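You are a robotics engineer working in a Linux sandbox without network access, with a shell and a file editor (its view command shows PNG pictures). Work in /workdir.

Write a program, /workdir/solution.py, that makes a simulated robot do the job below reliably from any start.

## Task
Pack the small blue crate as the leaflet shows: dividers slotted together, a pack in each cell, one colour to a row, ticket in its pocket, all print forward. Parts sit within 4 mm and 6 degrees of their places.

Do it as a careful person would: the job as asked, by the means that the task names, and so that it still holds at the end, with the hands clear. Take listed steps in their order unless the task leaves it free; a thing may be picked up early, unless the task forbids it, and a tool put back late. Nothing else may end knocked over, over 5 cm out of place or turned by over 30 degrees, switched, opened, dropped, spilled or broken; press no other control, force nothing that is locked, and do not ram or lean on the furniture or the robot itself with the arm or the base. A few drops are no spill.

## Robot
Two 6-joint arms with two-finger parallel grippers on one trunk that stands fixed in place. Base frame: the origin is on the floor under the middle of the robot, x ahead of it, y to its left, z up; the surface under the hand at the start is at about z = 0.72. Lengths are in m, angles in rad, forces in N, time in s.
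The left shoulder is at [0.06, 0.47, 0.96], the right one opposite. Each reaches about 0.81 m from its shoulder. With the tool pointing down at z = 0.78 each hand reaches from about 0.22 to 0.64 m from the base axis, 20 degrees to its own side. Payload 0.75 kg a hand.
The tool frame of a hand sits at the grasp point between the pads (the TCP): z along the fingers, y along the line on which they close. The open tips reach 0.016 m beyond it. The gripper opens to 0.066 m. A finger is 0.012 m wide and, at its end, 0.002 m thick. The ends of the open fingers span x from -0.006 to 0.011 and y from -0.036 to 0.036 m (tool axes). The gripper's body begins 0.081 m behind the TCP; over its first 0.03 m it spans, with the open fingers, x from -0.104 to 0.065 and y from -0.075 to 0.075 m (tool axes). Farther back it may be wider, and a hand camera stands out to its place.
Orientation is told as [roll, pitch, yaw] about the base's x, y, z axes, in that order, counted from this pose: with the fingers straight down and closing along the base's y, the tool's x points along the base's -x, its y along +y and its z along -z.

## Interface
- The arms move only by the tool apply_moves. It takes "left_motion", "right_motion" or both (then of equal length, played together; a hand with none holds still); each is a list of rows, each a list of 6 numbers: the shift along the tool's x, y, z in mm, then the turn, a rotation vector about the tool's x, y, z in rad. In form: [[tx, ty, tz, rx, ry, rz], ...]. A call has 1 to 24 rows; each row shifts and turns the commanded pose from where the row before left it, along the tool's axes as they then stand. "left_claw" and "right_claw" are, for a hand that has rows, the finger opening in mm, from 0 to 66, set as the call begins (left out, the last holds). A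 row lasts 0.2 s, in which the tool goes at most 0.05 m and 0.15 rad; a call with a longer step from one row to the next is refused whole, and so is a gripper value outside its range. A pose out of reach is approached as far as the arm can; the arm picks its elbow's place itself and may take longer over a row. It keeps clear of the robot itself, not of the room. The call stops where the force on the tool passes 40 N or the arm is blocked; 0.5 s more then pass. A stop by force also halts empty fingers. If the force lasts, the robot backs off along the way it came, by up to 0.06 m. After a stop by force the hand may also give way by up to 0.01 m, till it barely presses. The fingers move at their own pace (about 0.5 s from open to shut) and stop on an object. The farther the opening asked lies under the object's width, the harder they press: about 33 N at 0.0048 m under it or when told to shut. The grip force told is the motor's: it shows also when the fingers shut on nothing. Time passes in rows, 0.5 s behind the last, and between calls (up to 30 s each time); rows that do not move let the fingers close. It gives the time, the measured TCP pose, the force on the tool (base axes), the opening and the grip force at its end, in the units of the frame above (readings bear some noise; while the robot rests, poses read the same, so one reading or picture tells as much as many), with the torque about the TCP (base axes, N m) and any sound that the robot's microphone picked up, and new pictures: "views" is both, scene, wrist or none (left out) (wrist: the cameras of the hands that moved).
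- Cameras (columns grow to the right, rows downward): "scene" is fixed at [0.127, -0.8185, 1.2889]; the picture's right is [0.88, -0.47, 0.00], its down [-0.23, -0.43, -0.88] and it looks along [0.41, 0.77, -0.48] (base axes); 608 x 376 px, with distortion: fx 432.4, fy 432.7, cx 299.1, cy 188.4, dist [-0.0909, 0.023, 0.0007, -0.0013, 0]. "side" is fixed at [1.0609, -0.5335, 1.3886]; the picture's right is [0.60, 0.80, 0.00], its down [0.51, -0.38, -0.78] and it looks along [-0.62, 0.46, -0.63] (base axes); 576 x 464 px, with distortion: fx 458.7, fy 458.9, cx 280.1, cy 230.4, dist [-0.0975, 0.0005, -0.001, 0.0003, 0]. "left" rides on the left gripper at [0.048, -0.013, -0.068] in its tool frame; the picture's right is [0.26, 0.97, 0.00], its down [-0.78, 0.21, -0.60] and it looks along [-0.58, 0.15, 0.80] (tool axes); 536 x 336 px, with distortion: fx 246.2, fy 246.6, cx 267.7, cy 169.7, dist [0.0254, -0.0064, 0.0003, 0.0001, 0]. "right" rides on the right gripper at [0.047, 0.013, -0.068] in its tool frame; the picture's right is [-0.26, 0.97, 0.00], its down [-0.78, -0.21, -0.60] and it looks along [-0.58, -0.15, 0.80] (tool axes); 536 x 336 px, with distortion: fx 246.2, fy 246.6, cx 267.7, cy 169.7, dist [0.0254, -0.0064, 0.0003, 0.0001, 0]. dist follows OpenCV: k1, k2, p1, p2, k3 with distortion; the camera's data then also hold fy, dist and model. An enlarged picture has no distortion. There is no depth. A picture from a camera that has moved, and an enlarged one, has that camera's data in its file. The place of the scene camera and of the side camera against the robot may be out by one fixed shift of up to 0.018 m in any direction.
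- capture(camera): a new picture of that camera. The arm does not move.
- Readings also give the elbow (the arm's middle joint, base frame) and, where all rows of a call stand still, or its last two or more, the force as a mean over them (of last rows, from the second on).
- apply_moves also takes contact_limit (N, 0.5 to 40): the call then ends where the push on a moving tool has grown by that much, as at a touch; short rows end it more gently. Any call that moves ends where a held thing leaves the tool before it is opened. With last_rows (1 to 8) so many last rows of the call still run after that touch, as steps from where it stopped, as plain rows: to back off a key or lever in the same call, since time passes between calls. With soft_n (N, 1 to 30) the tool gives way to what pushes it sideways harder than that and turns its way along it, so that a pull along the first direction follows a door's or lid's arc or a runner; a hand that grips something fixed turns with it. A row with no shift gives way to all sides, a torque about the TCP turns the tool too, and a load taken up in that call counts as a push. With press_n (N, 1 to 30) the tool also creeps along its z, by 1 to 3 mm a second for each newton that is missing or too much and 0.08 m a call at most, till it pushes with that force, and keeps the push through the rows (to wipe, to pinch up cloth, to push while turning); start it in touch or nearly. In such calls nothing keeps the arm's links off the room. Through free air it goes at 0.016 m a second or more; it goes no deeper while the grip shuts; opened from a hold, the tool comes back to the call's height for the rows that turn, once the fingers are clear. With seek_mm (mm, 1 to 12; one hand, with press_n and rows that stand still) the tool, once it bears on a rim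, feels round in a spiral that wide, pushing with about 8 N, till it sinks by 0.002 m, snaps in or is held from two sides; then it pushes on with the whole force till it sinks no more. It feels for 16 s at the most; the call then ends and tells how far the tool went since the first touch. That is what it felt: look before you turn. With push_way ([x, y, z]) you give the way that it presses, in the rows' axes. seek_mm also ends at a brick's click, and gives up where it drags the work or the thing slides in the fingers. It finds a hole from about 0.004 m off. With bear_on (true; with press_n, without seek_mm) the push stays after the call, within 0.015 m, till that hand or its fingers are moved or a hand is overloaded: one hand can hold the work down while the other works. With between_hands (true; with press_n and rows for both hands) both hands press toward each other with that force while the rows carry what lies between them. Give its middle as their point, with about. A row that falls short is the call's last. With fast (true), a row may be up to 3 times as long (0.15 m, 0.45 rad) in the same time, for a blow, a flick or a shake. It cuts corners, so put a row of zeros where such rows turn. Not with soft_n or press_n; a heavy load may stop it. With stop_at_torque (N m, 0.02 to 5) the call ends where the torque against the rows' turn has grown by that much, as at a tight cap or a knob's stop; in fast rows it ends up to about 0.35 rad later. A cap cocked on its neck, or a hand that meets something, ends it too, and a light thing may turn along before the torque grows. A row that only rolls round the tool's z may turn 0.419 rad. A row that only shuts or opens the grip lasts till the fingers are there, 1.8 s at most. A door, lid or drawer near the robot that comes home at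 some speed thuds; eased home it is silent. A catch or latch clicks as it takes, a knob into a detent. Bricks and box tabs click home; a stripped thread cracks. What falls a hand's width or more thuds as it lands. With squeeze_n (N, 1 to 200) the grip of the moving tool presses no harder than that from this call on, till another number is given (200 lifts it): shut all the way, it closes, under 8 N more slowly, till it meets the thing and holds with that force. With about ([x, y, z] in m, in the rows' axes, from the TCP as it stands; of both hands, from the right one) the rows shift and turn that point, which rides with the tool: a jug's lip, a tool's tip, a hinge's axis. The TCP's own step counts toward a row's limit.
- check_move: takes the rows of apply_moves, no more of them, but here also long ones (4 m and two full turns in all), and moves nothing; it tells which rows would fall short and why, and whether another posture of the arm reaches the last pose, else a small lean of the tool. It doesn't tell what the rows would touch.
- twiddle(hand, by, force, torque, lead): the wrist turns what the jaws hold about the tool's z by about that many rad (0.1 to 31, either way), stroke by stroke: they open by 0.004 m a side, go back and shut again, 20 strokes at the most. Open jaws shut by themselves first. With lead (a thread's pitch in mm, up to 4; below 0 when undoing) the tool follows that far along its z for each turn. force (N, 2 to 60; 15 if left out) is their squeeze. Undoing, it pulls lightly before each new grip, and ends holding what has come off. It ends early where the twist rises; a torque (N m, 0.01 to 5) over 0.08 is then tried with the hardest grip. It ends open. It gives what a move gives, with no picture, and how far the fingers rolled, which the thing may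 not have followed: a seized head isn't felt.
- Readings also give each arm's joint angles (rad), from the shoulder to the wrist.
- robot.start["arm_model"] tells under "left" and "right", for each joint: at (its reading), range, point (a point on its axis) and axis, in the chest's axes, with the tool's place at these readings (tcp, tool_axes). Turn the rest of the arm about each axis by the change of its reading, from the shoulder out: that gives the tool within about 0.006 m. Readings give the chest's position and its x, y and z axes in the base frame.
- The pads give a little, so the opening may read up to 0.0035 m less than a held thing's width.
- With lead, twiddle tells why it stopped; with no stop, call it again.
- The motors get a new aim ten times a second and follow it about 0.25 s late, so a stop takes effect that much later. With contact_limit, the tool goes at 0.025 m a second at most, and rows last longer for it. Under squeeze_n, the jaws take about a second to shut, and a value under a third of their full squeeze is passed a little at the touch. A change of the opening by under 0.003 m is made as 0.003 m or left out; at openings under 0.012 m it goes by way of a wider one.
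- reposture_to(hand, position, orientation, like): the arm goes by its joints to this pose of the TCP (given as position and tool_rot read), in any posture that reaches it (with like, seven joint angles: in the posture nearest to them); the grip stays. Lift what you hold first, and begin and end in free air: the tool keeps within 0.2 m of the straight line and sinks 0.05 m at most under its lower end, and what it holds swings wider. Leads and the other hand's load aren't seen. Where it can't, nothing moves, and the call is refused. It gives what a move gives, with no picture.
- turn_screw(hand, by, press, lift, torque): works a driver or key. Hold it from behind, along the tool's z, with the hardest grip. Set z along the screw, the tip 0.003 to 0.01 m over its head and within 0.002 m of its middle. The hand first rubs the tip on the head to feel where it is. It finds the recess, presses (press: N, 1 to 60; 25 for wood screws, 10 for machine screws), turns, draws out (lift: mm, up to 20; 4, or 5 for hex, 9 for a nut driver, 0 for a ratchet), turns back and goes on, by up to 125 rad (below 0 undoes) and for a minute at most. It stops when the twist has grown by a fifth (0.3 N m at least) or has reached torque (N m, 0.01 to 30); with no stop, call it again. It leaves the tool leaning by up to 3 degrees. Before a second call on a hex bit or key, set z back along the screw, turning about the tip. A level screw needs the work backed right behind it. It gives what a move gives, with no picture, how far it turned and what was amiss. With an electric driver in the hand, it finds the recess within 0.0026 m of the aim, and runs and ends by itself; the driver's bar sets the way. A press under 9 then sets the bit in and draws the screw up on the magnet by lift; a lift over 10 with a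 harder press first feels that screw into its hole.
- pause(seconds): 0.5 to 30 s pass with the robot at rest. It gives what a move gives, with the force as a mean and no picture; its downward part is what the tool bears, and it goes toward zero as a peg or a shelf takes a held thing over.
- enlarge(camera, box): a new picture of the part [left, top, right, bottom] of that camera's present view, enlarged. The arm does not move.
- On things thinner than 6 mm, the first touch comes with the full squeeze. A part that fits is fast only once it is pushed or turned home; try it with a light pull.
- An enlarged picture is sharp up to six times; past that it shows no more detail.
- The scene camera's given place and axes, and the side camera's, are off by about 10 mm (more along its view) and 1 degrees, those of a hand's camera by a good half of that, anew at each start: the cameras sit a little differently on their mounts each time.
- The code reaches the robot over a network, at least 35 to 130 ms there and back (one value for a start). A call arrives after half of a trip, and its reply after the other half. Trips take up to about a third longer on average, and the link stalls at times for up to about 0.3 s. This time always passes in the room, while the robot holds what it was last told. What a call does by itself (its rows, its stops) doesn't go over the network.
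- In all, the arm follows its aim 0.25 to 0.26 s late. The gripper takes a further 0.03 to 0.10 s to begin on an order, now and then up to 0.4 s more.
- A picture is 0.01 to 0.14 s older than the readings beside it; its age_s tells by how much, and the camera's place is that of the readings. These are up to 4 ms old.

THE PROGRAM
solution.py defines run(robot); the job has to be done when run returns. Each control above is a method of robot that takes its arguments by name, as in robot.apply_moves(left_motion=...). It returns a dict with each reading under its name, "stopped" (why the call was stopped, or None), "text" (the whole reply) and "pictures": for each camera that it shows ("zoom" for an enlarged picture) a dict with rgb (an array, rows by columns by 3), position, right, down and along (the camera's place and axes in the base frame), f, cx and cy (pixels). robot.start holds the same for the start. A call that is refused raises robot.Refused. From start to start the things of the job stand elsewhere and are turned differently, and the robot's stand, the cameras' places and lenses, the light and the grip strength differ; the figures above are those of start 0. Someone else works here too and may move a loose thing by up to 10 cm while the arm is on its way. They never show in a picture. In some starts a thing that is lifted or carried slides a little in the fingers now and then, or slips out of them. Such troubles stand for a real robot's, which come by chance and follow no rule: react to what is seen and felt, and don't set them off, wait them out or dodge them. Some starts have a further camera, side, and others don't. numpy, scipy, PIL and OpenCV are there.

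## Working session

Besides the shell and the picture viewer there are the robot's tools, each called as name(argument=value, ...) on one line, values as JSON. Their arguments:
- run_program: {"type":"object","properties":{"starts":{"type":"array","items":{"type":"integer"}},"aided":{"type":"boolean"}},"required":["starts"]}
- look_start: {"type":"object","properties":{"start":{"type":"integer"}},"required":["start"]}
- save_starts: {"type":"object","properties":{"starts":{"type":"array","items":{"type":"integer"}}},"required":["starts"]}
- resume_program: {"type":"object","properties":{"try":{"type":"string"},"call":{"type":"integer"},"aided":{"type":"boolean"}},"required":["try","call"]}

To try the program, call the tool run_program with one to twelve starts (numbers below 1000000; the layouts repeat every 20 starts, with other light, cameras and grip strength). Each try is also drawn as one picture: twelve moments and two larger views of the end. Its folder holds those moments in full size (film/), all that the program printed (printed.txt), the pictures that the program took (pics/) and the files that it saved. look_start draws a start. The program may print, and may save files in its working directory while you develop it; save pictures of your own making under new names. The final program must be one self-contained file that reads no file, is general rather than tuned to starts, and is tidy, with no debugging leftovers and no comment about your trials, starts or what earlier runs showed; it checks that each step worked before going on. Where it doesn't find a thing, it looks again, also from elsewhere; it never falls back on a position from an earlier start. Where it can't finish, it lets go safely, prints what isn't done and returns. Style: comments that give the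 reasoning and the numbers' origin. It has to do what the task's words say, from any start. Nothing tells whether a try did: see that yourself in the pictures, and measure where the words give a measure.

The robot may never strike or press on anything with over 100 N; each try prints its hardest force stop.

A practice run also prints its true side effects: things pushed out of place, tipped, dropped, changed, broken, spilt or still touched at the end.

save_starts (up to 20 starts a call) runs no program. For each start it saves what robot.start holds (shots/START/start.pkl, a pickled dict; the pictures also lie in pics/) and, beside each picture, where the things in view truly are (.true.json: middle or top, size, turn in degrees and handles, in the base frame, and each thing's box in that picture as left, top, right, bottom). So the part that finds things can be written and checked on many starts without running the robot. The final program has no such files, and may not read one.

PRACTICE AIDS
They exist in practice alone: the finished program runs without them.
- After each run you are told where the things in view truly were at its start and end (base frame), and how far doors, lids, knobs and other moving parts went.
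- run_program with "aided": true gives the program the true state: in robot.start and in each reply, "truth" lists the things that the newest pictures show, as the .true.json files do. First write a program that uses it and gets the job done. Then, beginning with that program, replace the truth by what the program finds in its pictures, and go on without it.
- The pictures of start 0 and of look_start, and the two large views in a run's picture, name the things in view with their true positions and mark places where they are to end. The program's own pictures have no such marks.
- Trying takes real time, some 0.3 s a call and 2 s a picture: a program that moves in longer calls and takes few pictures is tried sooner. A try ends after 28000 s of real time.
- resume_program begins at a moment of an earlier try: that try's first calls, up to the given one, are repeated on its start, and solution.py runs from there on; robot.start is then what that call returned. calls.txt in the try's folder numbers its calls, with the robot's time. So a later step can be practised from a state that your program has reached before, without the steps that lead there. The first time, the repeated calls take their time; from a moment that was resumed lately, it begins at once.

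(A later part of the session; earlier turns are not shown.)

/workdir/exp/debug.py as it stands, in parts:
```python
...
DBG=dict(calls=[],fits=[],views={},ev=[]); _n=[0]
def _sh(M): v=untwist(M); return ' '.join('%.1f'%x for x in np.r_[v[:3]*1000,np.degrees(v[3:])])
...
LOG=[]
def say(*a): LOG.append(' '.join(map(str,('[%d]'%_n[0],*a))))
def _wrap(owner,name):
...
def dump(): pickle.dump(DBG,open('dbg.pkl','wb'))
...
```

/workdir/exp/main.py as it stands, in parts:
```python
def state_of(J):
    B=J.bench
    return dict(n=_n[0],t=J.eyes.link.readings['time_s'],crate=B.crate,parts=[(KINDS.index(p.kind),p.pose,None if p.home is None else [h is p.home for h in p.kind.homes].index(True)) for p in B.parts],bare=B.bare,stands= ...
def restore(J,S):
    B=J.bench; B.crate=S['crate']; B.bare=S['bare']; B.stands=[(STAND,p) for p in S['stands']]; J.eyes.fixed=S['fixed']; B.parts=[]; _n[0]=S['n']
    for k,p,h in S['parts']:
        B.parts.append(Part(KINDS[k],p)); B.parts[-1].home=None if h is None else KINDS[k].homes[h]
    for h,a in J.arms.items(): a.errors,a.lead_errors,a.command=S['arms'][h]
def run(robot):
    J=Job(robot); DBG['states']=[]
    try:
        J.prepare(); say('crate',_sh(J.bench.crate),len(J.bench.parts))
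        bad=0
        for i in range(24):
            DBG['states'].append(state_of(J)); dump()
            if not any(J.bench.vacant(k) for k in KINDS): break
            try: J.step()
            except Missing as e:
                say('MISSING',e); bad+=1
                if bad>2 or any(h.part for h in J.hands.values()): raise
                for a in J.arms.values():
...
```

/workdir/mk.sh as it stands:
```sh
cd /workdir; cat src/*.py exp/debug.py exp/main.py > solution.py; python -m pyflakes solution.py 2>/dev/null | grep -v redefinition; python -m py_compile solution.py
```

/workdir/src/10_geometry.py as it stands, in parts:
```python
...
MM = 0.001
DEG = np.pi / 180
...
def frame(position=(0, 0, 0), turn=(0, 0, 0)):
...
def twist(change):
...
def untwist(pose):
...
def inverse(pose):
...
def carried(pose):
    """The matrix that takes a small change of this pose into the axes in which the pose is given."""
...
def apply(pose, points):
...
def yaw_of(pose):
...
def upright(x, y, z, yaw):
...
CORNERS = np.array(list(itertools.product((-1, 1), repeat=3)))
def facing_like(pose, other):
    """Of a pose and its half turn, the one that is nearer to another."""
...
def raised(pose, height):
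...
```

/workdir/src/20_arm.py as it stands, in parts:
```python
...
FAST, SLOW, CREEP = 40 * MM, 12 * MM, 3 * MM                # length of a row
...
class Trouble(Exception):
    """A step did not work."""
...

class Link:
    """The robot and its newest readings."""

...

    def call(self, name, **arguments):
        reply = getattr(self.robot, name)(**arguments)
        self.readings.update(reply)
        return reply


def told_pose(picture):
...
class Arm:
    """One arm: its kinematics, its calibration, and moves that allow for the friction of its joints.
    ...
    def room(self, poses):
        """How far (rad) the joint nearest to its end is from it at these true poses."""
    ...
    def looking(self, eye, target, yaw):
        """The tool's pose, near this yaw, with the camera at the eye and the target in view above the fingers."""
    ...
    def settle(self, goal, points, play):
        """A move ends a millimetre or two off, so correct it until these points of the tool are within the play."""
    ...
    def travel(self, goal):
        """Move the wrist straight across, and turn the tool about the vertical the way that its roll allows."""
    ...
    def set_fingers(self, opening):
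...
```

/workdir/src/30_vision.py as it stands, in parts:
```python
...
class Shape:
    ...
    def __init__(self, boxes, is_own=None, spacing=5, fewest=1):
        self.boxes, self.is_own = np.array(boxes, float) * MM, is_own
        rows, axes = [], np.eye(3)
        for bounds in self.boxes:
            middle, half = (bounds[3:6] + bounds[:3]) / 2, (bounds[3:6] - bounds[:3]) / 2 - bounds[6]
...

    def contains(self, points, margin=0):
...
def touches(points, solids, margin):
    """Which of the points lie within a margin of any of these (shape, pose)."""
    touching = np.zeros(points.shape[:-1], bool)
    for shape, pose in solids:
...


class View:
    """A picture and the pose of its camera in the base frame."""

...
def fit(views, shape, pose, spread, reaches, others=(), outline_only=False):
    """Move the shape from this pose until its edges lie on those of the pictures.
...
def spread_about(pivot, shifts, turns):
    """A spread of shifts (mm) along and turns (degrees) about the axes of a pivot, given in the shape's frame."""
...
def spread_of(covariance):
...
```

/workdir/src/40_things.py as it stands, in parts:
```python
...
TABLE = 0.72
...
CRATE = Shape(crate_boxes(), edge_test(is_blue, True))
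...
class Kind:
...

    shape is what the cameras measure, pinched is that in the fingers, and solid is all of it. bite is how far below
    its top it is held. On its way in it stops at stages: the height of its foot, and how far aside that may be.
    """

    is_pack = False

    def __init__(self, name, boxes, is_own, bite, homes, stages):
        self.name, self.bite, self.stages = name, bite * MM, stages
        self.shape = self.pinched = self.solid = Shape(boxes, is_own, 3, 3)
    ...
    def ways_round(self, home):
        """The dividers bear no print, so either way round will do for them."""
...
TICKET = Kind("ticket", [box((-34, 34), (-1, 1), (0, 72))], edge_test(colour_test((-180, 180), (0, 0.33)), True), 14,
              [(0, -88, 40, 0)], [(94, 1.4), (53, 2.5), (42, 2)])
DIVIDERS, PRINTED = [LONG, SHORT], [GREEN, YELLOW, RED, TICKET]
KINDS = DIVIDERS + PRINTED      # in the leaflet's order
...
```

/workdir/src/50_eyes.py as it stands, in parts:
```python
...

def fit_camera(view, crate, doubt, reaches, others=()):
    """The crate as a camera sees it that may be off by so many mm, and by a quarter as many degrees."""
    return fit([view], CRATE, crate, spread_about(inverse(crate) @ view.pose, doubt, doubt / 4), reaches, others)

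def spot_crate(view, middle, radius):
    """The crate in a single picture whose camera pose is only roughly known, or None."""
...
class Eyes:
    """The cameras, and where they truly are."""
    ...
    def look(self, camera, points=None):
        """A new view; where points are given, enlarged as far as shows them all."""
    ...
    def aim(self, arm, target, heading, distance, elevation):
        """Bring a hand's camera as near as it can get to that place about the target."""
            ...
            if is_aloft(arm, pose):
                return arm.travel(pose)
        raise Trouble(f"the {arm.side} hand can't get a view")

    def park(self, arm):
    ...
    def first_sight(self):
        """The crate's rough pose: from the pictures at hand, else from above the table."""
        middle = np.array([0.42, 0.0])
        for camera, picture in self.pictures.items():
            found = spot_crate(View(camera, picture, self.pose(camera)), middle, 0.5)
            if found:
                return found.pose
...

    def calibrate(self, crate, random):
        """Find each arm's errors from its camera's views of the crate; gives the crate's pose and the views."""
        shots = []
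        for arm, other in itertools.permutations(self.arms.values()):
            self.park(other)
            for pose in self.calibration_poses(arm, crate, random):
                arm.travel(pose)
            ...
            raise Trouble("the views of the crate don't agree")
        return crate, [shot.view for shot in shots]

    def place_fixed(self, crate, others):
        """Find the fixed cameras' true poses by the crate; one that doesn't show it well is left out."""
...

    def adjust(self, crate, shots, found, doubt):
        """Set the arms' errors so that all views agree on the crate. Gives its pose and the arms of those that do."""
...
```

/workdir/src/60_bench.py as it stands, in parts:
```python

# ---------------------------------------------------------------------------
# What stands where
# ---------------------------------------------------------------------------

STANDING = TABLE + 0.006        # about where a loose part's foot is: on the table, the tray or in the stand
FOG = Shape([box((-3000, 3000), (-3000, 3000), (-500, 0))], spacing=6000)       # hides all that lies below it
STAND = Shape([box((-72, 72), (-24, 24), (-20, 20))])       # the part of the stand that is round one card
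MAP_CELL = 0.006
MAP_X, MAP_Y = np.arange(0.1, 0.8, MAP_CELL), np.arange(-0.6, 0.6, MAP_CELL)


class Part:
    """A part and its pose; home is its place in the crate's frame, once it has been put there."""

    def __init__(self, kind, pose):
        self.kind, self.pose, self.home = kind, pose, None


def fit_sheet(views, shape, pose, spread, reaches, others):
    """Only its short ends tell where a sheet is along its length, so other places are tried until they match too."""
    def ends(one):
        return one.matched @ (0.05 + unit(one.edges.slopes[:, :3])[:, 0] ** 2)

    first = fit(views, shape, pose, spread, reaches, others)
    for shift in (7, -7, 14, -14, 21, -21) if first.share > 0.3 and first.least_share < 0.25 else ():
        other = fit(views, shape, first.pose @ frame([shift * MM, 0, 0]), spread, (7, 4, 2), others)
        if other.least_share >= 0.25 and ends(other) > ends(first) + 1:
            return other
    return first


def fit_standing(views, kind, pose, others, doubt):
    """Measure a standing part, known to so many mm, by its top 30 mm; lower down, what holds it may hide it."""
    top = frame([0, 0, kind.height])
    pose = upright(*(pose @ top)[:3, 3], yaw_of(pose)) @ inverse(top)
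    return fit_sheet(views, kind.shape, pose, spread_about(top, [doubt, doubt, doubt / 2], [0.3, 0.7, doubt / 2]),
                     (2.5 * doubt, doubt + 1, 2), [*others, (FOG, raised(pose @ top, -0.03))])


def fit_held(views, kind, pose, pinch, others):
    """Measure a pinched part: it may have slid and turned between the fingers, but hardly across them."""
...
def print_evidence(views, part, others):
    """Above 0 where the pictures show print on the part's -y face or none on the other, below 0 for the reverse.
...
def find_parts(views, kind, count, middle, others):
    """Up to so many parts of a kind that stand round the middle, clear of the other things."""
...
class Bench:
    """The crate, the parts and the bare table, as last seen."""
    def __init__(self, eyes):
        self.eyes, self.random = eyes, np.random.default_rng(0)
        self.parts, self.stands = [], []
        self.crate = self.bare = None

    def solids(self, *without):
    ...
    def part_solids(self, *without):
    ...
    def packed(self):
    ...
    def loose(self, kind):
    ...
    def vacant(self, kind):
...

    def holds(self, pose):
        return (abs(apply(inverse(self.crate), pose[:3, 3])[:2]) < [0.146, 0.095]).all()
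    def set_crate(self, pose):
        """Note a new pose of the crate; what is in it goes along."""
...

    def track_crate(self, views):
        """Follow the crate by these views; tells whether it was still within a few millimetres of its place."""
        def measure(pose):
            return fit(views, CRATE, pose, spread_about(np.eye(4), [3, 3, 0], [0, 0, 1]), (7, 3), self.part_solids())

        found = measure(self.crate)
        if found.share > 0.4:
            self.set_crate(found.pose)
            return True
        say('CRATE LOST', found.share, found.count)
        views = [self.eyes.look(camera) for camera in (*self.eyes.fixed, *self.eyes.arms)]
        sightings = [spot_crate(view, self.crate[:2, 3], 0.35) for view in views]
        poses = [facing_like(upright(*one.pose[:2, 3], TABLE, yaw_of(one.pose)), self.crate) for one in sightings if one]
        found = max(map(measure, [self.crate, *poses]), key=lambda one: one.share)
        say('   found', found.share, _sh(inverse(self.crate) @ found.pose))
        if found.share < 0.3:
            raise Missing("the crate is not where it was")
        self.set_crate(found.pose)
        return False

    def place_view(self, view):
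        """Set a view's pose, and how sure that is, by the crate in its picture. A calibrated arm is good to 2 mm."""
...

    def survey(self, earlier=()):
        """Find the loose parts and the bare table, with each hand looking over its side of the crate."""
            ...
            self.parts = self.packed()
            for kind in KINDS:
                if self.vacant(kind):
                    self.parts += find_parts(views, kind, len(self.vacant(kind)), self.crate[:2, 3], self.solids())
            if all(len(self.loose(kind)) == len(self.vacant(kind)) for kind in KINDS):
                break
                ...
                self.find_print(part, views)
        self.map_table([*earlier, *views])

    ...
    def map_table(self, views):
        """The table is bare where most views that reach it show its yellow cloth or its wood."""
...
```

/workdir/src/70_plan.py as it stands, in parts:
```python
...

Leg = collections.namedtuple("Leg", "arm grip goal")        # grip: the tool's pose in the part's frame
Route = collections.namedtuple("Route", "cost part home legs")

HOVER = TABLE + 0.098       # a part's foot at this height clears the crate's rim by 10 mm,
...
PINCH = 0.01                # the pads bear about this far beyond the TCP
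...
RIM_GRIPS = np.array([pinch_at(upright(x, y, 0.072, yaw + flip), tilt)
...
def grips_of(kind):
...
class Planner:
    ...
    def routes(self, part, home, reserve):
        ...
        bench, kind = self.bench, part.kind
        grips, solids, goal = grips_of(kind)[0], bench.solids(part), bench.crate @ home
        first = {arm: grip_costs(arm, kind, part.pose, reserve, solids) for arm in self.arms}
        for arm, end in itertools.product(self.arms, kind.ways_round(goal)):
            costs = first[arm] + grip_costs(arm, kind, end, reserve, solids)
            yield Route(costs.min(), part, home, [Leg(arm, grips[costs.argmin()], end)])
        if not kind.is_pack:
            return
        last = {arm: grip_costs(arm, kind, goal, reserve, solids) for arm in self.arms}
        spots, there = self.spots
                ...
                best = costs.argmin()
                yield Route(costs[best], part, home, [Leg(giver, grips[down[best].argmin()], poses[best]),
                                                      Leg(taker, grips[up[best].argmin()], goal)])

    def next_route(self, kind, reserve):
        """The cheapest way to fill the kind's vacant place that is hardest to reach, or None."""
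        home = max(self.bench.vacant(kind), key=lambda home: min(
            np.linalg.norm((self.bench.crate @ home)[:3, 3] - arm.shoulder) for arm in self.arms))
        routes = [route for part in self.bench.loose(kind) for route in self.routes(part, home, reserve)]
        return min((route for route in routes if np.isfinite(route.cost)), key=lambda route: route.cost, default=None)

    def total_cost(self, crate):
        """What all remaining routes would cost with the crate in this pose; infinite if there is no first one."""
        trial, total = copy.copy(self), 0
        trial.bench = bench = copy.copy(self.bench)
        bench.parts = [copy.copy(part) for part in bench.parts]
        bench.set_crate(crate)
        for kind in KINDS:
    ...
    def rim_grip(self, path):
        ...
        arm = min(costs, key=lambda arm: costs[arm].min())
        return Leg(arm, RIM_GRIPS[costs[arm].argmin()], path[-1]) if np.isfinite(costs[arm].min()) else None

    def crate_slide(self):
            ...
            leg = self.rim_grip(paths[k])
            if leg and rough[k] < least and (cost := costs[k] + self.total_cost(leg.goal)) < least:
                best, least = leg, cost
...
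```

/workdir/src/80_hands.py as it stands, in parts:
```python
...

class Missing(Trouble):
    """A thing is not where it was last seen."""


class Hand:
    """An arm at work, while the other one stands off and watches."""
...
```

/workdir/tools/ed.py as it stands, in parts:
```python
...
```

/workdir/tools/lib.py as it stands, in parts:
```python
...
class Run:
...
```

```bash
cd /workdir/tools; python -m cProfile -s cumtime y1.py 013_start101 | head -24 | cut -c1-150
```

```text
013_start101 43 l:R l:R s:R s:R g:L>R+24(7) g:L+36(4) g:L+12 y:L>R+12(5) y:L>R(5) y:L+36(4) r:L>R(5) r:L>R(5) r:L>R(5) t:R 48s
         2993355 function calls (2977149 primitive calls) in 52.434 seconds

   Ordered by: cumulative time

   ncalls  tottime  percall  cumtime  percall filename:lineno(function)
    519/1    0.006    0.000   52.436   52.436 {built-in method builtins.exec}
        1    0.000    0.000   52.436   52.436 y1.py:1(<module>)
        1    0.000    0.000   47.830   47.830 y1.py:10(play)
       98    0.002    0.000   45.511    0.464 70_plan.py:118(next_route)
      859    0.088    0.000   45.500    0.053 70_plan.py:87(routes)
     1847    7.522    0.004   42.605    0.023 30_vision.py:50(touches)
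        6    0.002    0.000   39.871    6.645 70_plan.py:125(total_cost)
     1602    0.401    0.000   38.611    0.024 70_plan.py:54(grip_costs)
     3228    0.115    0.000   38.264    0.012 70_plan.py:45(tool_costs)
        1    0.000    0.000   36.426   36.426 70_plan.py:178(crate_slide)
   118003   17.381    0.000   17.381    0.000 {method 'reduce' of 'numpy.ufunc' objects}
    52037    0.052    0.000   16.382    0.000 {method 'all' of 'numpy.ndarray' objects}
    52037    0.028    0.000   16.331    0.000 _methods.py:66(_all)
    25933   13.341    0.001   13.346    0.001 10_geometry.py:56(apply)
     3228    1.061    0.000    4.633    0.001 20_arm.py:113(room)
    25982    2.416    0.000    4.110    0.000 30_vision.py:31(contains)
        1    0.006    0.006    3.309    3.309 y1.py:4(setup)
        1    0.000    0.000    3.296    3.296 70_plan.py:74(__init__)
```

```bash
cd /workdir/tools; python - <<'E'
from ed import *
between('30','    touching = np.zeros(points.shape[:-1], bool)','class View','''    flat = points.reshape(-1, 3)
    columns, touching = flat.T.astype(np.float32, order="C"), np.zeros(len(flat), bool)
    for shape, pose in solids:
        bounds = apply(pose, shape.corners + margin * CORNERS).astype(np.float32)[..., None]
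        near = np.flatnonzero(((columns > bounds.min(0)) & (columns < bounds.max(0))).all(0))
        touching[near] |= shape.contains(apply(inverse(pose), flat[near]), margin)
    return touching.reshape(points.shape[:-1])


''')
sub('30','''        rows, axes = [], np.eye(3)
''','''        self.corners = np.where(CORNERS < 0, self.boxes[:, :3].min(0), self.boxes[:, 3:6].max(0))
        rows, axes = [], np.eye(3)
''')
E
python -m cProfile -s tottime y1.py 013_start101 | head -14 | cut -c1-190
```

```text
013_start101 43 l:R l:R s:R s:R g:L>R+24(7) g:L+36(4) g:L+12 y:L>R+12(5) y:L>R(5) y:L+36(4) r:L>R(5) r:L>R(5) r:L>R(5) t:R 17s
         3389796 function calls (3373585 primitive calls) in 21.010 seconds

   Ordered by: internal time

   ncalls  tottime  percall  cumtime  percall filename:lineno(function)
   143967    3.338    0.000    3.338    0.000 {method 'reduce' of 'numpy.ufunc' objects}
    25982    3.094    0.000    5.339    0.000 30_vision.py:32(contains)
     3228    2.745    0.001    3.679    0.001 20_arm.py:75(backward)
     1847    1.944    0.001    9.033    0.005 30_vision.py:51(touches)
     1721    1.500    0.001    1.506    0.001 10_geometry.py:60(apply_each)
     3228    1.374    0.000    5.867    0.002 20_arm.py:113(room)
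      128    0.653    0.005    0.930    0.007 60_bench.py:203(is_bare)
     1602    0.565    0.000   10.527    0.007 70_plan.py:54(grip_costs)
```

```bash
cd /workdir/tools; python - <<'E'
from ed import *
# eyes
sub('50','''        """The crate's rough pose: from the pictures at hand, else from above the table."""
        middle = np.array([0.42, 0.0])
        for camera, picture in self.pictures.items():
            found = spot_crate(View(camera, picture, self.pose(camera)), middle, 0.5)
''','''        """The crate's rough pose: from where the cameras are, else from above the table."""
        middle = np.array([0.42, 0.0])      # of the hands' common reach
        for camera in self.pictures:
            found = spot_crate(self.look(camera), middle, 0.5)
''',
'''    def calibrate(self, crate, random):
        """Find each arm's errors from its camera's views of the crate; gives the crate's pose and the views."""
        shots = []
        for arm, other in itertools.permutations(self.arms.values()):
            self.park(other)
''','''    def calibrate(self, random):
        """Find the errors of the arms and cameras from views of the crate; gives its pose and the hands' views."""
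        crate, shots = self.first_sight(), []
        for arm, other in itertools.permutations(self.arms.values()):
            self.park(other)
            if shots:
                # Both hands are out of the way now, and their views before and after vouch for the crate's place.
                around = apply(crate, CORNERS * [0.2, 0.14, 0.07] + [0, 0, 0.04])
                fixed_views = [self.look(camera, around) for camera in self.fixed]
''',
'''        return crate, [shot.view for shot in shots]
''','''        for view in fixed_views:
            self.place_fixed(view, crate)
        return crate, [shot.view for shot in shots]
''',
'def fit_camera(view, crate, doubt, reaches, others=()):','def fit_camera(view, crate, doubt, reaches):','doubt / 4), reaches, others)','doubt / 4), reaches)')
between('50','    def place_fixed(','    def adjust(','''    def place_fixed(self, view, crate):
        """Find a fixed camera's true pose by the crate; one that doesn't show it well is left out."""
        rough = spot_crate(view, crate[:2, 3], 0.3)
        guesses = [fit_camera(view, crate, 8, (30, 15, 8, 4)), *[rough] * bool(rough)]
        found = max((fit_camera(view, facing_like(guess.pose, crate), 4, (4, 3, 2)) for guess in guesses),
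                    key=lambda one: one.share)
        say(view.camera, found.share, found.count, _sh(inverse(crate) @ found.pose))
        self.fixed[view.camera] = crate @ inverse(found.pose) @ view.pose
        if found.share < 0.4:
            del self.fixed[view.camera]

''')
# things
sub('40','''    is_pack = False

    def __init__(self, name, boxes, is_own, bite, homes, stages):
        self.name, self.bite, self.stages = name, bite * MM, stages''','''    is_pack = False

    def __init__(self, name, boxes, is_own, bite, homes, stages, lean=0.3):
        self.name, self.bite, self.stages, self.lean = name, bite * MM, stages, lean''',
'[(94, 1.4), (53, 2.5), (42, 2)])','[(94, 1.4), (53, 2.5), (42, 2)], lean=2)',
'''and how far aside that may be.
''','''and how far aside that may be.
    lean is by how many degrees it may stand aslant.
''')
# bench
sub('60','''    return fit_sheet(views, kind.shape, pose, spread_about(top, [doubt, doubt, doubt / 2], [0.3, 0.7, doubt / 2]),
                     (2.5 * doubt, doubt + 1, 2), [*others, (FOG, raised(pose @ top, -0.03))])''','''    spread = spread_about(top, [doubt, doubt, doubt / 2], [kind.lean, 0.7, doubt / 2])
    return fit_sheet(views, kind.shape, pose, spread, (2.5 * doubt, doubt + 1, 2),
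                     [*others, (FOG, raised(pose @ top, -0.03))])''',
'''home is its place in the crate's frame, once it has been put there."""''','''home is its place in the crate's frame, once it has been seen to sit there."""''',
'self.kind, self.pose, self.home = kind, pose, None','self.kind, self.pose, self.home, self.tries = kind, pose, None, 0',
'''        self.parts, self.stands = [], []
''','''        self.parts, self.stands, self.earlier = [], [], []
''')
between('60','    def track_crate(','    def place_view','''    def track_crate(self, views):
        """Follow the crate by these views; tells whether it was still within 12 mm of its place."""
        def measure(pose):
            level = facing_like(upright(*pose[:2, 3], TABLE, yaw_of(pose)), self.crate)
            return fit(views, CRATE, level, spread_about(np.eye(4), [3, 3, 0], [0, 0, 1]), (7, 3), self.part_solids())

        before, found = self.crate, measure(self.crate)
        for source in (*views, *self.eyes.fixed):
            if found.share < 0.52:
                say('CRATE LOST', found.share, found.count)
                rough = spot_crate(source if source in views else self.eyes.look(source), before[:2, 3], 0.35)
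                found = max(found, measure(rough.pose), key=lambda one: one.share) if rough else found
        if found.share < 0.35:
            raise Missing("the crate is not where it was")
        self.set_crate(found.pose)
        return abs(apply(self.crate, CRATE.corners) - apply(before, CRATE.corners)).max() < 12 * MM

''')
between('60','    def survey(','            for kind in KINDS:\n                if self.vacant(kind):','''    def nearest_home(self, part):
        homes = self.vacant(part.kind) if part.home is None else [part.home]
        return min(homes, key=lambda home: np.linalg.norm((self.crate @ home - part.pose)[:3, 3]))

    def judge(self, part):
        """Note whether a part sits in its home. Its first tries are held to less than the 4 mm and 6 degrees asked."""
        home, middle = self.nearest_home(part), frame([0, 0, part.kind.height / 2])
        # A divider's ends are hidden in the grooves, but the walls leave it only 1 mm to go that way.
        limits = np.r_[(16 if part.kind in DIVIDERS else 4) * MM, 4 * MM, 4 * MM, [6 * DEG] * 3]
        misses = [untwist(inverse(place @ middle) @ part.pose @ middle) / limits
                  for place in part.kind.ways_round(self.crate @ home)]
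        worst = np.linalg.norm(np.reshape(misses, (-1, 2, 3)), axis=2).max(1).min()
        say('   judged', part.kind.name, '%.2f' % worst, (min(misses, key=np.linalg.norm) * limits / np.repeat([MM, DEG], 3)).round(1))
        part.home = home if worst < (0.75 if part.tries < 3 else 1) else None

    def inspect(self):
        """Measure what is in the crate, with each hand looking at it from two sides."""
        target, views = apply(self.crate, [0, 0, 0.11]), []
        for arm, other in itertools.permutations(self.eyes.arms.values()):
            self.eyes.park(other)
            for heading in (165, 95):
                self.eyes.aim(arm, target, heading * DEG * arm.outward, 0.32, 55 * DEG)
                views.append(self.eyes.look(arm.side))
        self.eyes.park(arm)
        views += [self.eyes.look(camera, apply(self.crate, CRATE.corners * [1, 1, 1.7])) for camera in self.eyes.fixed]
        self.track_crate(views)
        for view in views:
            self.place_view(view)
        inside = [part for part in self.parts if self.holds(part.pose)]
        # Packs hide the dividers, and also keep them in place.
        for part in [part for part in inside if part.kind in PRINTED] or inside:
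            guess = facing_like(self.crate @ self.nearest_home(part), part.pose)
            found = fit_standing(views, part.kind, guess, self.solids(part), 3)
            say('   inspected %.2f %.2f/%d' % (found.share, found.least_share, found.count), 'print %.2f' % print_evidence(views, part, self.solids(part)))
            if found.share > 0.45 and found.count > 40:
                part.pose = found.pose
                self.judge(part)
            elif part.home is None:
                self.parts.remove(part)

    def survey(self):
        """Find the loose parts and the bare table, with each hand looking over its side of the crate."""
        views = []
        for again in range(3):
            for arm, other in itertools.permutations(self.eyes.arms.values()):
                self.eyes.park(other)
                for aside, heading in ((0.2, 180), (0.32, 140), (0.38, 90), (0.26, 70)):
                    target = np.r_[self.crate[:2, 3] + [-0.03, aside * arm.outward], TABLE + 0.1]
                    target[:2] += again * self.random.uniform(-0.06, 0.06, 2)
                    self.eyes.aim(arm, target, (heading + 20 * again) * DEG * arm.outward, 0.38, 58 * DEG)
                    views.append(self.eyes.look(arm.side))
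            self.track_crate(views[-8::4])
            self.parts = [part for part in self.parts if self.holds(part.pose)]
''')
sub('60','''                if self.vacant(kind):
                    self.parts += find_parts(views, kind, len(self.vacant(kind)), self.crate[:2, 3], self.solids())
            if all(len(self.loose(kind)) == len(self.vacant(kind)) for kind in KINDS):''','''                if self.lacking(kind):
                    self.parts += find_parts(views, kind, self.lacking(kind), self.crate[:2, 3], self.solids())
            if not any(map(self.lacking, KINDS)):''','self.map_table([*earlier, *views])','self.map_table(self.earlier + views)\n        self.earlier = []',
'''    def holds(self, pose):''','''    def lacking(self, kind):
        return len(self.vacant(kind)) - len(self.loose(kind))

    def holds(self, pose):''')
sub('20','''class Link:''','''class Missing(Trouble):
    """A thing is not where it was last seen."""


class Link:''')
between('70','    def next_route(','    def total_cost','''    def next_route(self, kind, reserve):
        """The cheapest way to fill the kind's vacant place that is hardest to reach, or None.

        A part that stands in the crate but off its place comes first.
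        """
        bench = self.bench
        astray = [part for part in bench.loose(kind) if bench.holds(part.pose)][:1]
        home = bench.nearest_home(*astray) if astray else max(bench.vacant(kind), key=lambda home: min(
            np.linalg.norm((bench.crate @ home)[:3, 3] - arm.shoulder) for arm in self.arms))
        routes = [route for part in astray or bench.loose(kind) for route in self.routes(part, home, reserve)]
        return min((route for route in routes if np.isfinite(route.cost)), key=lambda route: route.cost, default=None)

''')
open('../src/80_hands.py','w').write('''

# ---------------------------------------------------------------------------
# Handling: every move toward a thing is steered by a fresh measurement
# ---------------------------------------------------------------------------

BACKED_OFF = frame([0.018, 0, -0.06])   # from here a hand's camera sees what lies before its fingers
DRAWN_BACK = frame([0, 0, -0.035])      # and here the fingertips are just clear of what they held


class Hand:
    """An arm at work, while the other one stands off and watches.

    Of the part that it holds it knows the grip that was meant, the grip as last seen, and where it was taken from.
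    """

    def __init__(self, bench, arm):
        self.bench, self.eyes, self.arm = bench, bench.eyes, arm
        self.other, = (other for other in self.eyes.arms.values() if other is not arm)
        self.part = self.meant = self.grip = self.origin = None

    def holds(self):
        # Shut on the thinnest part, the fingers read a good millimetre.
        return self.part is not None and self.arm.opening() > 0.5 * MM

    def make_room(self, *places, ahead=0.36):
        other, target = self.other, apply(self.bench.crate, [0, 0, 0.18])
        aside = max(0.45, *(other.outward * place[1, 3] + 0.42 for place in places), other.outward * target[1] + 0.5)
        eye = np.array([ahead, other.outward * aside, 1.1])
        other.travel(other.looking(eye, target, np.arctan2(*(target - eye)[1::-1])))
        other.set_fingers(66)

    def views_of(self, part):
        """Pictures of a part and the crate from all cameras, each placed anew by the crate in its picture."""
        bench = self.bench
        points = np.r_[apply(bench.crate, CRATE.corners), apply(part.pose, part.kind.shape.corners)]
        views = [self.eyes.look(self.arm.side)]
        views += [self.eyes.look(camera, points) for camera in (self.other.side, *self.eyes.fixed)]
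        if not bench.track_crate(views):
            raise Missing("the crate has been moved")
        for view in views:
            bench.place_view(view)
        return views

    def measure_standing(self, part):
        views = self.views_of(part) if self.bench.holds(part.pose) else [self.eyes.look(self.arm.side)]
        found = fit_standing(views, part.kind, part.pose, self.bench.solids(part), 3)
        say('   stands', _sh(inverse(part.pose) @ found.pose), '%.2f %.2f/%d' % (found.share, found.least_share, found.count))
        if found.share < 0.4 or found.count < 12:
            raise Missing(f"a {part.kind.name} is not where it was")
        part.pose = found.pose

    def square_grip(self):
        """The grip as last seen, less what lies across the fingers: that comes from the arm's readings."""
        return self.meant @ inverse(twist(untwist(inverse(self.grip) @ self.meant) * [1, 0, 1, 0, 1, 0]))

    def measure_held(self):
        part, grip = self.part, self.square_grip()
        if not self.holds():
            raise Missing(f"a {part.kind.name} is not in the fingers")
        part.pose = self.arm.tool() @ inverse(grip)
        views = self.views_of(part)
        found = fit_held(views, part.kind, part.pose, apply(grip, [0, 0, PINCH]), self.bench.solids(part))
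        self.note = '%.2f %.2f/%d ' % (found.share, found.least_share, found.count) + ' '.join(v.note for v in views)
        if found.share < 0.4 or found.count < 15:
            raise Trouble(f"a {part.kind.name} can't be made out in the fingers {self.note}")
        part.pose, self.grip = found.pose, inverse(found.pose) @ self.arm.tool()
        self.note += ' print %.2f' % print_evidence(views, part, self.bench.solids(part))

    def take(self, part, grip):
        arm = self.arm
        arm.set_fingers(26)
        arm.travel(aloft(arm, part.pose, grip))
        arm.slide(part.pose @ grip @ BACKED_OFF)
        self.measure_standing(part)
        arm.slide(part.pose @ grip @ DRAWN_BACK, part.pose @ grip)
        arm.settle(part.pose @ grip, [0, 0, PINCH], 1.5 * MM)
        arm.set_fingers(0)
        self.part, self.meant, self.grip = part, grip, inverse(part.pose) @ arm.tool()
        self.origin = arm.tool() @ inverse(self.square_grip())
        if not self.holds():
            raise Missing(f"the fingers missed a {part.kind.name}")

    def lift(self):
        arm, grip = self.arm, self.square_grip()
        pose = arm.tool() @ inverse(grip)
        arm.slide(raised(pose, max(HOVER - pose[2, 3], 0)) @ grip, aloft(arm, pose, grip), free=False)

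    def bring(self, place, stages):
        """Carry the part to a place, given in the crate's frame, and lower it there."""
        self.lift()
        self.arm.travel(aloft(self.arm, self.bench.crate @ place, self.grip))
        self.lower(place, stages, 0)

    def lower(self, place, stages, stage):
        """Lower the part by stages. It goes on only where it is seen to be in line, and back where it has caught."""
        arm, kind = self.arm, self.part.kind
        self.measure_held()
        say('   aloft grip', _sh(inverse(self.meant) @ self.grip), self.note)
        for _ in range(14):
            height, play = np.multiply(stages[stage], MM)
            goal = raised(place, height - place[2, 3])
            tool = self.bench.crate @ goal @ self.grip
            arm.slide(raised(tool, max(arm.tool()[2, 3] - tool[2, 3] - 0.02, 0)), tool,
                      row=CREEP if stage else SLOW, free=stage == 0)
            if play < 3 * MM:
                arm.settle(tool, apply(inverse(self.grip), kind.foot), 0.8 * play)
            self.measure_held()
            miss = apply(inverse(self.bench.crate @ goal) @ self.part.pose, kind.foot) - kind.foot
            say('   stage', stage, _sh(inverse(self.bench.crate @ goal) @ self.part.pose), '| grip', _sh(inverse(self.meant) @ self.grip), self.note)
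            if miss[:, 2].max() > 5 * MM:
                stage = max(stage - 1, 0)
            elif abs(miss[:, :2]).max() < play:
                if stage == len(stages) - 1:
                    return
                stage += 1
        raise Trouble(f"a {kind.name} does not go in")

    def let_go(self):
        """Release the part, and see how it stands."""
        arm, part = self.arm, self.part
        arm.set_fingers(14)
        self.part = None
        arm.slide(arm.tool() @ DRAWN_BACK, arm.tool() @ BACKED_OFF)
        arm.set_fingers(26)
        self.measure_standing(part)
        arm.slide(aloft(arm, part.pose, self.meant), row=FAST, free=False)

    def put_back(self):
        """Stand the part where it was taken from. The same readings mean the same place, so this needs no camera."""
        arm, grip = self.arm, self.square_grip()
        self.lift()
        arm.travel(aloft(arm, self.origin, grip))
        for aside in (0, 2 * MM, -2 * MM, 0):
            tool = self.origin @ frame([0, aside, 0]) @ grip
            arm.slide(raised(tool, 0.03))
            arm.settle(raised(tool, 0.03), apply(inverse(grip), self.part.kind.foot), MM)
            arm.slide(tool, row=CREEP, free=False)
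            say('   put back', _sh(inverse(tool) @ arm.tool()))
            # A card that misses its slot stays 20 mm high, on top of the stand.
            if arm.tool()[2, 3] < tool[2, 3] + 8 * MM:
                break
        self.part.pose = self.origin

    def withdraw(self):
        """After any trouble: put back what is held, and rise clear of everything."""
        arm = self.arm
        if self.holds():
            self.put_back()
        arm.set_fingers(max(arm.opening() / MM, 20))
        self.part = None
        if arm.tool()[2, 3] < 0.94:
            clear = arm.tool() @ DRAWN_BACK
            arm.slide(clear, raised(clear, 0.975 - clear[2, 3]), free=False)

    def slide_crate(self, grip, goal):
        arm, bench = self.arm, self.bench
        cameras = *self.eyes.arms, *self.eyes.fixed
        self.make_room(bench.crate @ grip, goal @ grip)
        arm.set_fingers(30)
        arm.travel(aloft(arm, bench.crate, grip))
        arm.slide(raised(bench.crate, 0.06) @ grip)
        if not bench.track_crate([self.eyes.look(camera) for camera in cameras]):
            raise Missing("the crate has been moved")
        arm.slide(raised(bench.crate, 0.04) @ grip, bench.crate @ grip)
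        arm.set_fingers(0)
        arm.slide(goal @ grip, row=CREEP, free=False)
        bench.set_crate(arm.tool() @ inverse(grip))
        arm.slide(arm.tool(), free=False)       # takes the pull off, so that the hand doesn't spring when it opens
        arm.set_fingers(30)
        arm.slide(raised(bench.crate, 0.06) @ grip, aloft(arm, bench.crate, grip))
        bench.track_crate([self.eyes.look(camera) for camera in cameras])
''')
open('../src/90_job.py','w').write('''

# ---------------------------------------------------------------------------
# The job
# ---------------------------------------------------------------------------

MOST_SETBACKS = 8
MOST_STEPS = 40     # there are 14 parts; the rest is for corrections


class Job:
    def __init__(self, robot):
        link = Link(robot)
        self.arms = {side: Arm(link, side) for side in ("right", "left")}
        self.eyes = Eyes(link, self.arms)
        self.bench = Bench(self.eyes)
        self.hands = {arm: Hand(self.bench, arm) for arm in self.arms.values()}
        self.planner, self.steps = None, 0

    def clear_hands(self):
        for hand in self.hands.values():
            hand.withdraw()
        for arm in self.arms.values():
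            arm.set_fingers(66)

    def take_stock(self):
        bench = self.bench
        if bench.crate is None:
            bench.crate, bench.earlier = self.eyes.calibrate(bench.random)
            self.planner = Planner(bench, self.arms)
        if any(bench.holds(part.pose) for part in bench.parts):
            bench.inspect()
        if any(map(bench.vacant, KINDS)):
            bench.survey()

    def carry(self, part, leg, stages):
        bench, hand = self.bench, self.hands[leg.arm]
        place = inverse(bench.crate) @ leg.goal
        say(part.kind.name, leg.arm.side, 'from', _sh(part.pose), 'to', _sh(place), 'grip', _sh(leg.grip))
        hand.make_room(part.pose, leg.goal)
        hand.take(part, leg.grip)
        try:
            if abs(apply(part.pose, part.kind.foot) - apply(leg.goal, part.kind.foot)).max() < 0.012:
                hand.lower(place, stages, len(stages) - 1)
            else:
                hand.bring(place, stages)
        except Trouble as trouble:
            # Still held and its home still in reach: try once more from the top, watched from another side.
            say('TROUBLE', trouble)
            goal = bench.crate @ place
            if not (hand.holds() and bench.holds(goal) and leg.arm.room(raised(goal, 0.09) @ leg.grip) > 0.07):
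                raise
            hand.make_room(goal, ahead=0.46)
            hand.bring(place, stages)
        hand.let_go()

    def step(self):
        """Take the next step of the leaflet, or set a part right; tells whether there was anything to do."""
        bench, kind = self.bench, next(filter(self.bench.vacant, KINDS), None)
        if kind is None or self.steps == MOST_STEPS:
            return False
        if not bench.loose(kind):
            raise Missing(f"no {kind.name} is left standing")
        self.steps += 1
        route = self.planner.next_route(kind, 0.07)
        slide = None if route and bench.packed() else self.planner.crate_slide()
        if slide:
            say('shift', slide.arm.side, _sh(bench.crate), '->', _sh(slide.goal), _sh(slide.grip))
            self.hands[slide.arm].slide_crate(slide.grip, slide.goal)
            say('   now', _sh(bench.crate))
        elif route:
            for leg in route.legs:
                self.carry(route.part, leg, kind.stages if leg is route.legs[-1] else [(1, 4)])
            route.part.tries += 1
            bench.judge(route.part)
        else:
            raise Trouble(f"no hand can take a {kind.name} to its place")
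        return True

    def pack(self):
        """After any setback the hands are cleared and everything is looked at anew."""
        for _ in range(MOST_SETBACKS):
            try:
                self.clear_hands()
                self.take_stock()
                while self.step():
                    if not any(map(self.bench.vacant, KINDS)):
                        self.bench.inspect()
                return
            except Trouble as trouble:
                print(f"Setback: {trouble}.")

    def stand_down(self):
        try:
            self.clear_hands()
            for arm in self.arms.values():
                self.eyes.park(arm)
        except Trouble as trouble:
            print(f"The hands may not be clear: {trouble}.")
        left = [f"{len(self.bench.vacant(kind))} x {kind.name}" for kind in filter(self.bench.vacant, KINDS)]
        print(f"Not done. Not in place: {', '.join(left)}." if left else "The crate is packed.")


def run(robot):
    job = Job(robot)
    try:
        job.pack()
    finally:
        job.stand_down()
''')
sub('20','''        reply = getattr(self.robot, name)(**arguments)
''','''        try:
            reply = getattr(self.robot, name)(**arguments)
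        except self.robot.Refused as refusal:
            raise Trouble(f"the robot refused {name}: {refusal}") from refusal
''')
open('../exp/main.py','w').write('''
def state_of(J):
    B=J.bench
    return dict(n=_n[0],t=J.eyes.link.readings['time_s'],crate=B.crate,parts=[(KINDS.index(p.kind),p.pose,None if p.home is None else [h is p.home for h in p.kind.homes].index(True)) for p in B.parts],bare=B.bare,stands=[p for s,p in B.stands],fixed=dict(J.eyes.fixed),arms={h:(a.errors.copy(),a.lead_errors.copy(),a.command.copy(),a.mount.copy()) for h,a in J.arms.items()})
DBG['states']=[]
@_wrap(Job,'step')
def _(old,s):
    DBG['states'].append(state_of(s)); return old(s)
_print=print
def print(*a): say('PRINT',*a)
_run=run
def run(robot):
    try: _run(robot)
    except Exception: say(traceback.format_exc()); _print(traceback.format_exc().split('\\n')[-2])
    finally:
        dump(); open('log.txt','w').write('\\n'.join(LOG)); _print('\\n'.join(l[:130] for l in LOG if any(w in l for w in('STOPPED','SOUND','PRINT','TROUBLE'))))
''')
E
cd ..; sh mk.sh; python -V; grep -n "^def \|^class " src/60_bench.py
```

```text
Python 3.13.15
14:class Part:
21:def fit_sheet(views, shape, pose, spread, reaches, others):
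34:def fit_standing(views, kind, pose, others, doubt):
43:def fit_held(views, kind, pose, pinch, others):
55:def print_evidence(views, part, others):
75:def find_parts(views, kind, count, middle, others):
93:class Bench:
```

```bash
cd /workdir/tools; python - <<'E'
from ed import *
between('60','    def track_crate(','    def nearest_home','''    def track_crate(self, views):
        """Follow the crate, and place each view by it. Tells whether it was still within 12 mm of where it had been."""
        def measure(pose):
            level = facing_like(upright(*pose[:2, 3], TABLE, yaw_of(pose)), before)
            return [fit([view], CRATE, level, spread, (7, 3, 2), self.part_solids()) for view in views]

        def share(fits):
            return sum(one.share * one.count for one in fits) / (sum(one.count for one in fits) + 20)

        before, spread = self.crate, spread_about(np.eye(4), 2, 0.4)        # a calibrated arm is about that good
        found = measure(before)
        for source in (*views, *self.eyes.fixed):
            if share(found) < 0.55:
                say('CRATE LOST', [(round(one.share, 2), one.count) for one in found])
                rough = spot_crate(source if source in views else self.eyes.look(source), before[:2, 3], 0.35)
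                found = max(found, measure(rough.pose), key=share) if rough else found
        if share(found) < 0.4:
            raise Missing("the crate is not where it was")
        weights = [one.count * (one.count > 40 and one.share > 0.6 * share(found)) for one in found]
        self.set_crate(before @ twist(np.average([untwist(inverse(before) @ one.pose) for one in found], 0,
                                                 np.add(weights, 1e-6))))
        for view, one, weight in zip(views, found, weights):
            if weight:
                view.pose = self.crate @ inverse(one.pose) @ view.pose
            view.spread = carried(inverse(view.pose) @ self.crate) @ (spread_of(one.covariance) if weight else spread)
            view.note = '%.2f/%d' % (one.share, one.count)
        return abs(apply(self.crate, CRATE.corners) - apply(before, CRATE.corners)).max() < 12 * MM

''')
sub('60','''        for view in views:
            self.place_view(view)
''','')
sub('50','''                return arm.travel(pose)
''','''                arm.travel(pose)
                return arm.set_fingers(66)
''')
sub('80','''        for view in views:
            bench.place_view(view)
''','',
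'''        self.part, self.meant, self.grip = part, grip, inverse(part.pose) @ arm.tool()
        self.origin = arm.tool() @ inverse(self.square_grip())
''','''        self.part, self.meant = part, grip
        self.note_grip(arm.tool())
        self.origin = arm.tool() @ inverse(self.grip)
''',
'''        arm, grip = self.arm, self.square_grip()
        pose = arm.tool() @ inverse(grip)''','''        arm, grip = self.arm, self.grip
        pose = arm.tool() @ inverse(grip)''',
'arm, grip = self.arm, self.square_grip()','arm, grip = self.arm, self.grip',
'''            tool = self.bench.crate @ goal @ self.grip
''','''            tool = self.bench.crate @ goal @ inverse(self.part.pose) @ arm.tool()
''',
'''    def slide_crate(self, grip, goal):
        arm, bench = self.arm, self.bench
        cameras = *self.eyes.arms, *self.eyes.fixed
''','''    def slide_crate(self, grip, place):
        arm, bench = self.arm, self.bench
        goal, cameras = bench.crate @ place, (*self.eyes.arms, *self.eyes.fixed)
''')
between('80','    def square_grip(self):','    def take(','''    def note_grip(self, tool):
        """The pads keep a part square between them, so it can only have slid and turned in their plane."""
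        slip = untwist(inverse(tool) @ self.part.pose @ self.meant) * [1, 0, 1, 0, 1, 0]
        self.grip = self.meant @ inverse(twist(slip))

    def measure_held(self):
        arm, part = self.arm, self.part
        if not self.holds():
            raise Missing(f"a {part.kind.name} is not in the fingers")
        part.pose = arm.tool() @ inverse(self.grip)
        views = self.views_of(part)
        tool = views[0].pose @ inverse(arm.camera()) @ arm.tool()
        found = fit_held(views, part.kind, tool @ inverse(self.grip), apply(self.grip, [0, 0, PINCH]),
                         self.bench.solids(part))
        self.note = '%.2f %.2f/%d ' % (found.share, found.least_share, found.count) + ' '.join(v.note for v in views)
        if found.share < 0.4 or found.count < 15:
            raise Trouble(f"a {part.kind.name} can't be made out in the fingers {self.note}")
        part.pose = found.pose
        self.note_grip(tool)
        self.note += ' print %.2f' % print_evidence(views, part, self.bench.solids(part))

''')
sub('70','''Leg = collections.namedtuple("Leg", "arm grip goal")        # grip: the tool's pose in the part's frame
''','''# A grip is the tool's pose in the frame of what it holds; a place is a pose in the crate's frame.
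Leg = collections.namedtuple("Leg", "arm grip place")
''',
'''        for arm, end in itertools.product(self.arms, kind.ways_round(goal)):
            costs = first[arm] + grip_costs(arm, kind, end, reserve, solids)
            yield Route(costs.min(), part, home, [Leg(arm, grips[costs.argmin()], end)])''','''        for arm, place in itertools.product(self.arms, kind.ways_round(home)):
            costs = first[arm] + grip_costs(arm, kind, bench.crate @ place, reserve, solids)
            yield Route(costs.min(), part, home, [Leg(arm, grips[costs.argmin()], place)])''',
'grips, solids, goal = grips_of(kind)[0], bench.solids(part), bench.crate @ home','grips, solids = grips_of(kind)[0], bench.solids(part)',
'grip_costs(arm, kind, goal, reserve, solids)','grip_costs(arm, kind, bench.crate @ home, reserve, solids)',
'''                yield Route(costs[best], part, home, [Leg(giver, grips[down[best].argmin()], poses[best]),
                                                      Leg(taker, grips[up[best].argmin()], goal)])''','''                legs = [Leg(giver, grips[down[best].argmin()], inverse(bench.crate) @ poses[best]),
                        Leg(taker, grips[up[best].argmin()], home)]
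                yield Route(costs[best], part, home, legs)''',
'''        return Leg(arm, RIM_GRIPS[costs[arm].argmin()], path[-1]) if np.isfinite(costs[arm].min()) else None''','''        leg = Leg(arm, RIM_GRIPS[costs[arm].argmin()], inverse(bench.crate) @ path[-1])
        return leg if np.isfinite(costs[arm].min()) else None''','self.total_cost(leg.goal)','self.total_cost(paths[k, -1])')
sub('90','''        for arm in self.arms.values():
            arm.set_fingers(66)
''','',
'''        bench, hand = self.bench, self.hands[leg.arm]
        place = inverse(bench.crate) @ leg.goal
''','''        bench, hand, place = self.bench, self.hands[leg.arm], leg.place
''','hand.make_room(part.pose, leg.goal)','hand.make_room(part.pose, bench.crate @ place)','apply(leg.goal, part.kind.foot)','apply(bench.crate @ place, part.kind.foot)',
'_sh(slide.goal)','_sh(bench.crate @ slide.place)','slide.grip, slide.goal)','slide.grip, slide.place)')
sub('../exp/main.py','''_print=print''','''@_wrap(Job,'pack')
def _(old,s):
    a=s.arms['right']; a.set_fingers(0); say('EMPTY',a.opening()); a.set_fingers(66); return old(s)
_print=print''')
E
cd ..; sh mk.sh
```

```text
(no output)
```

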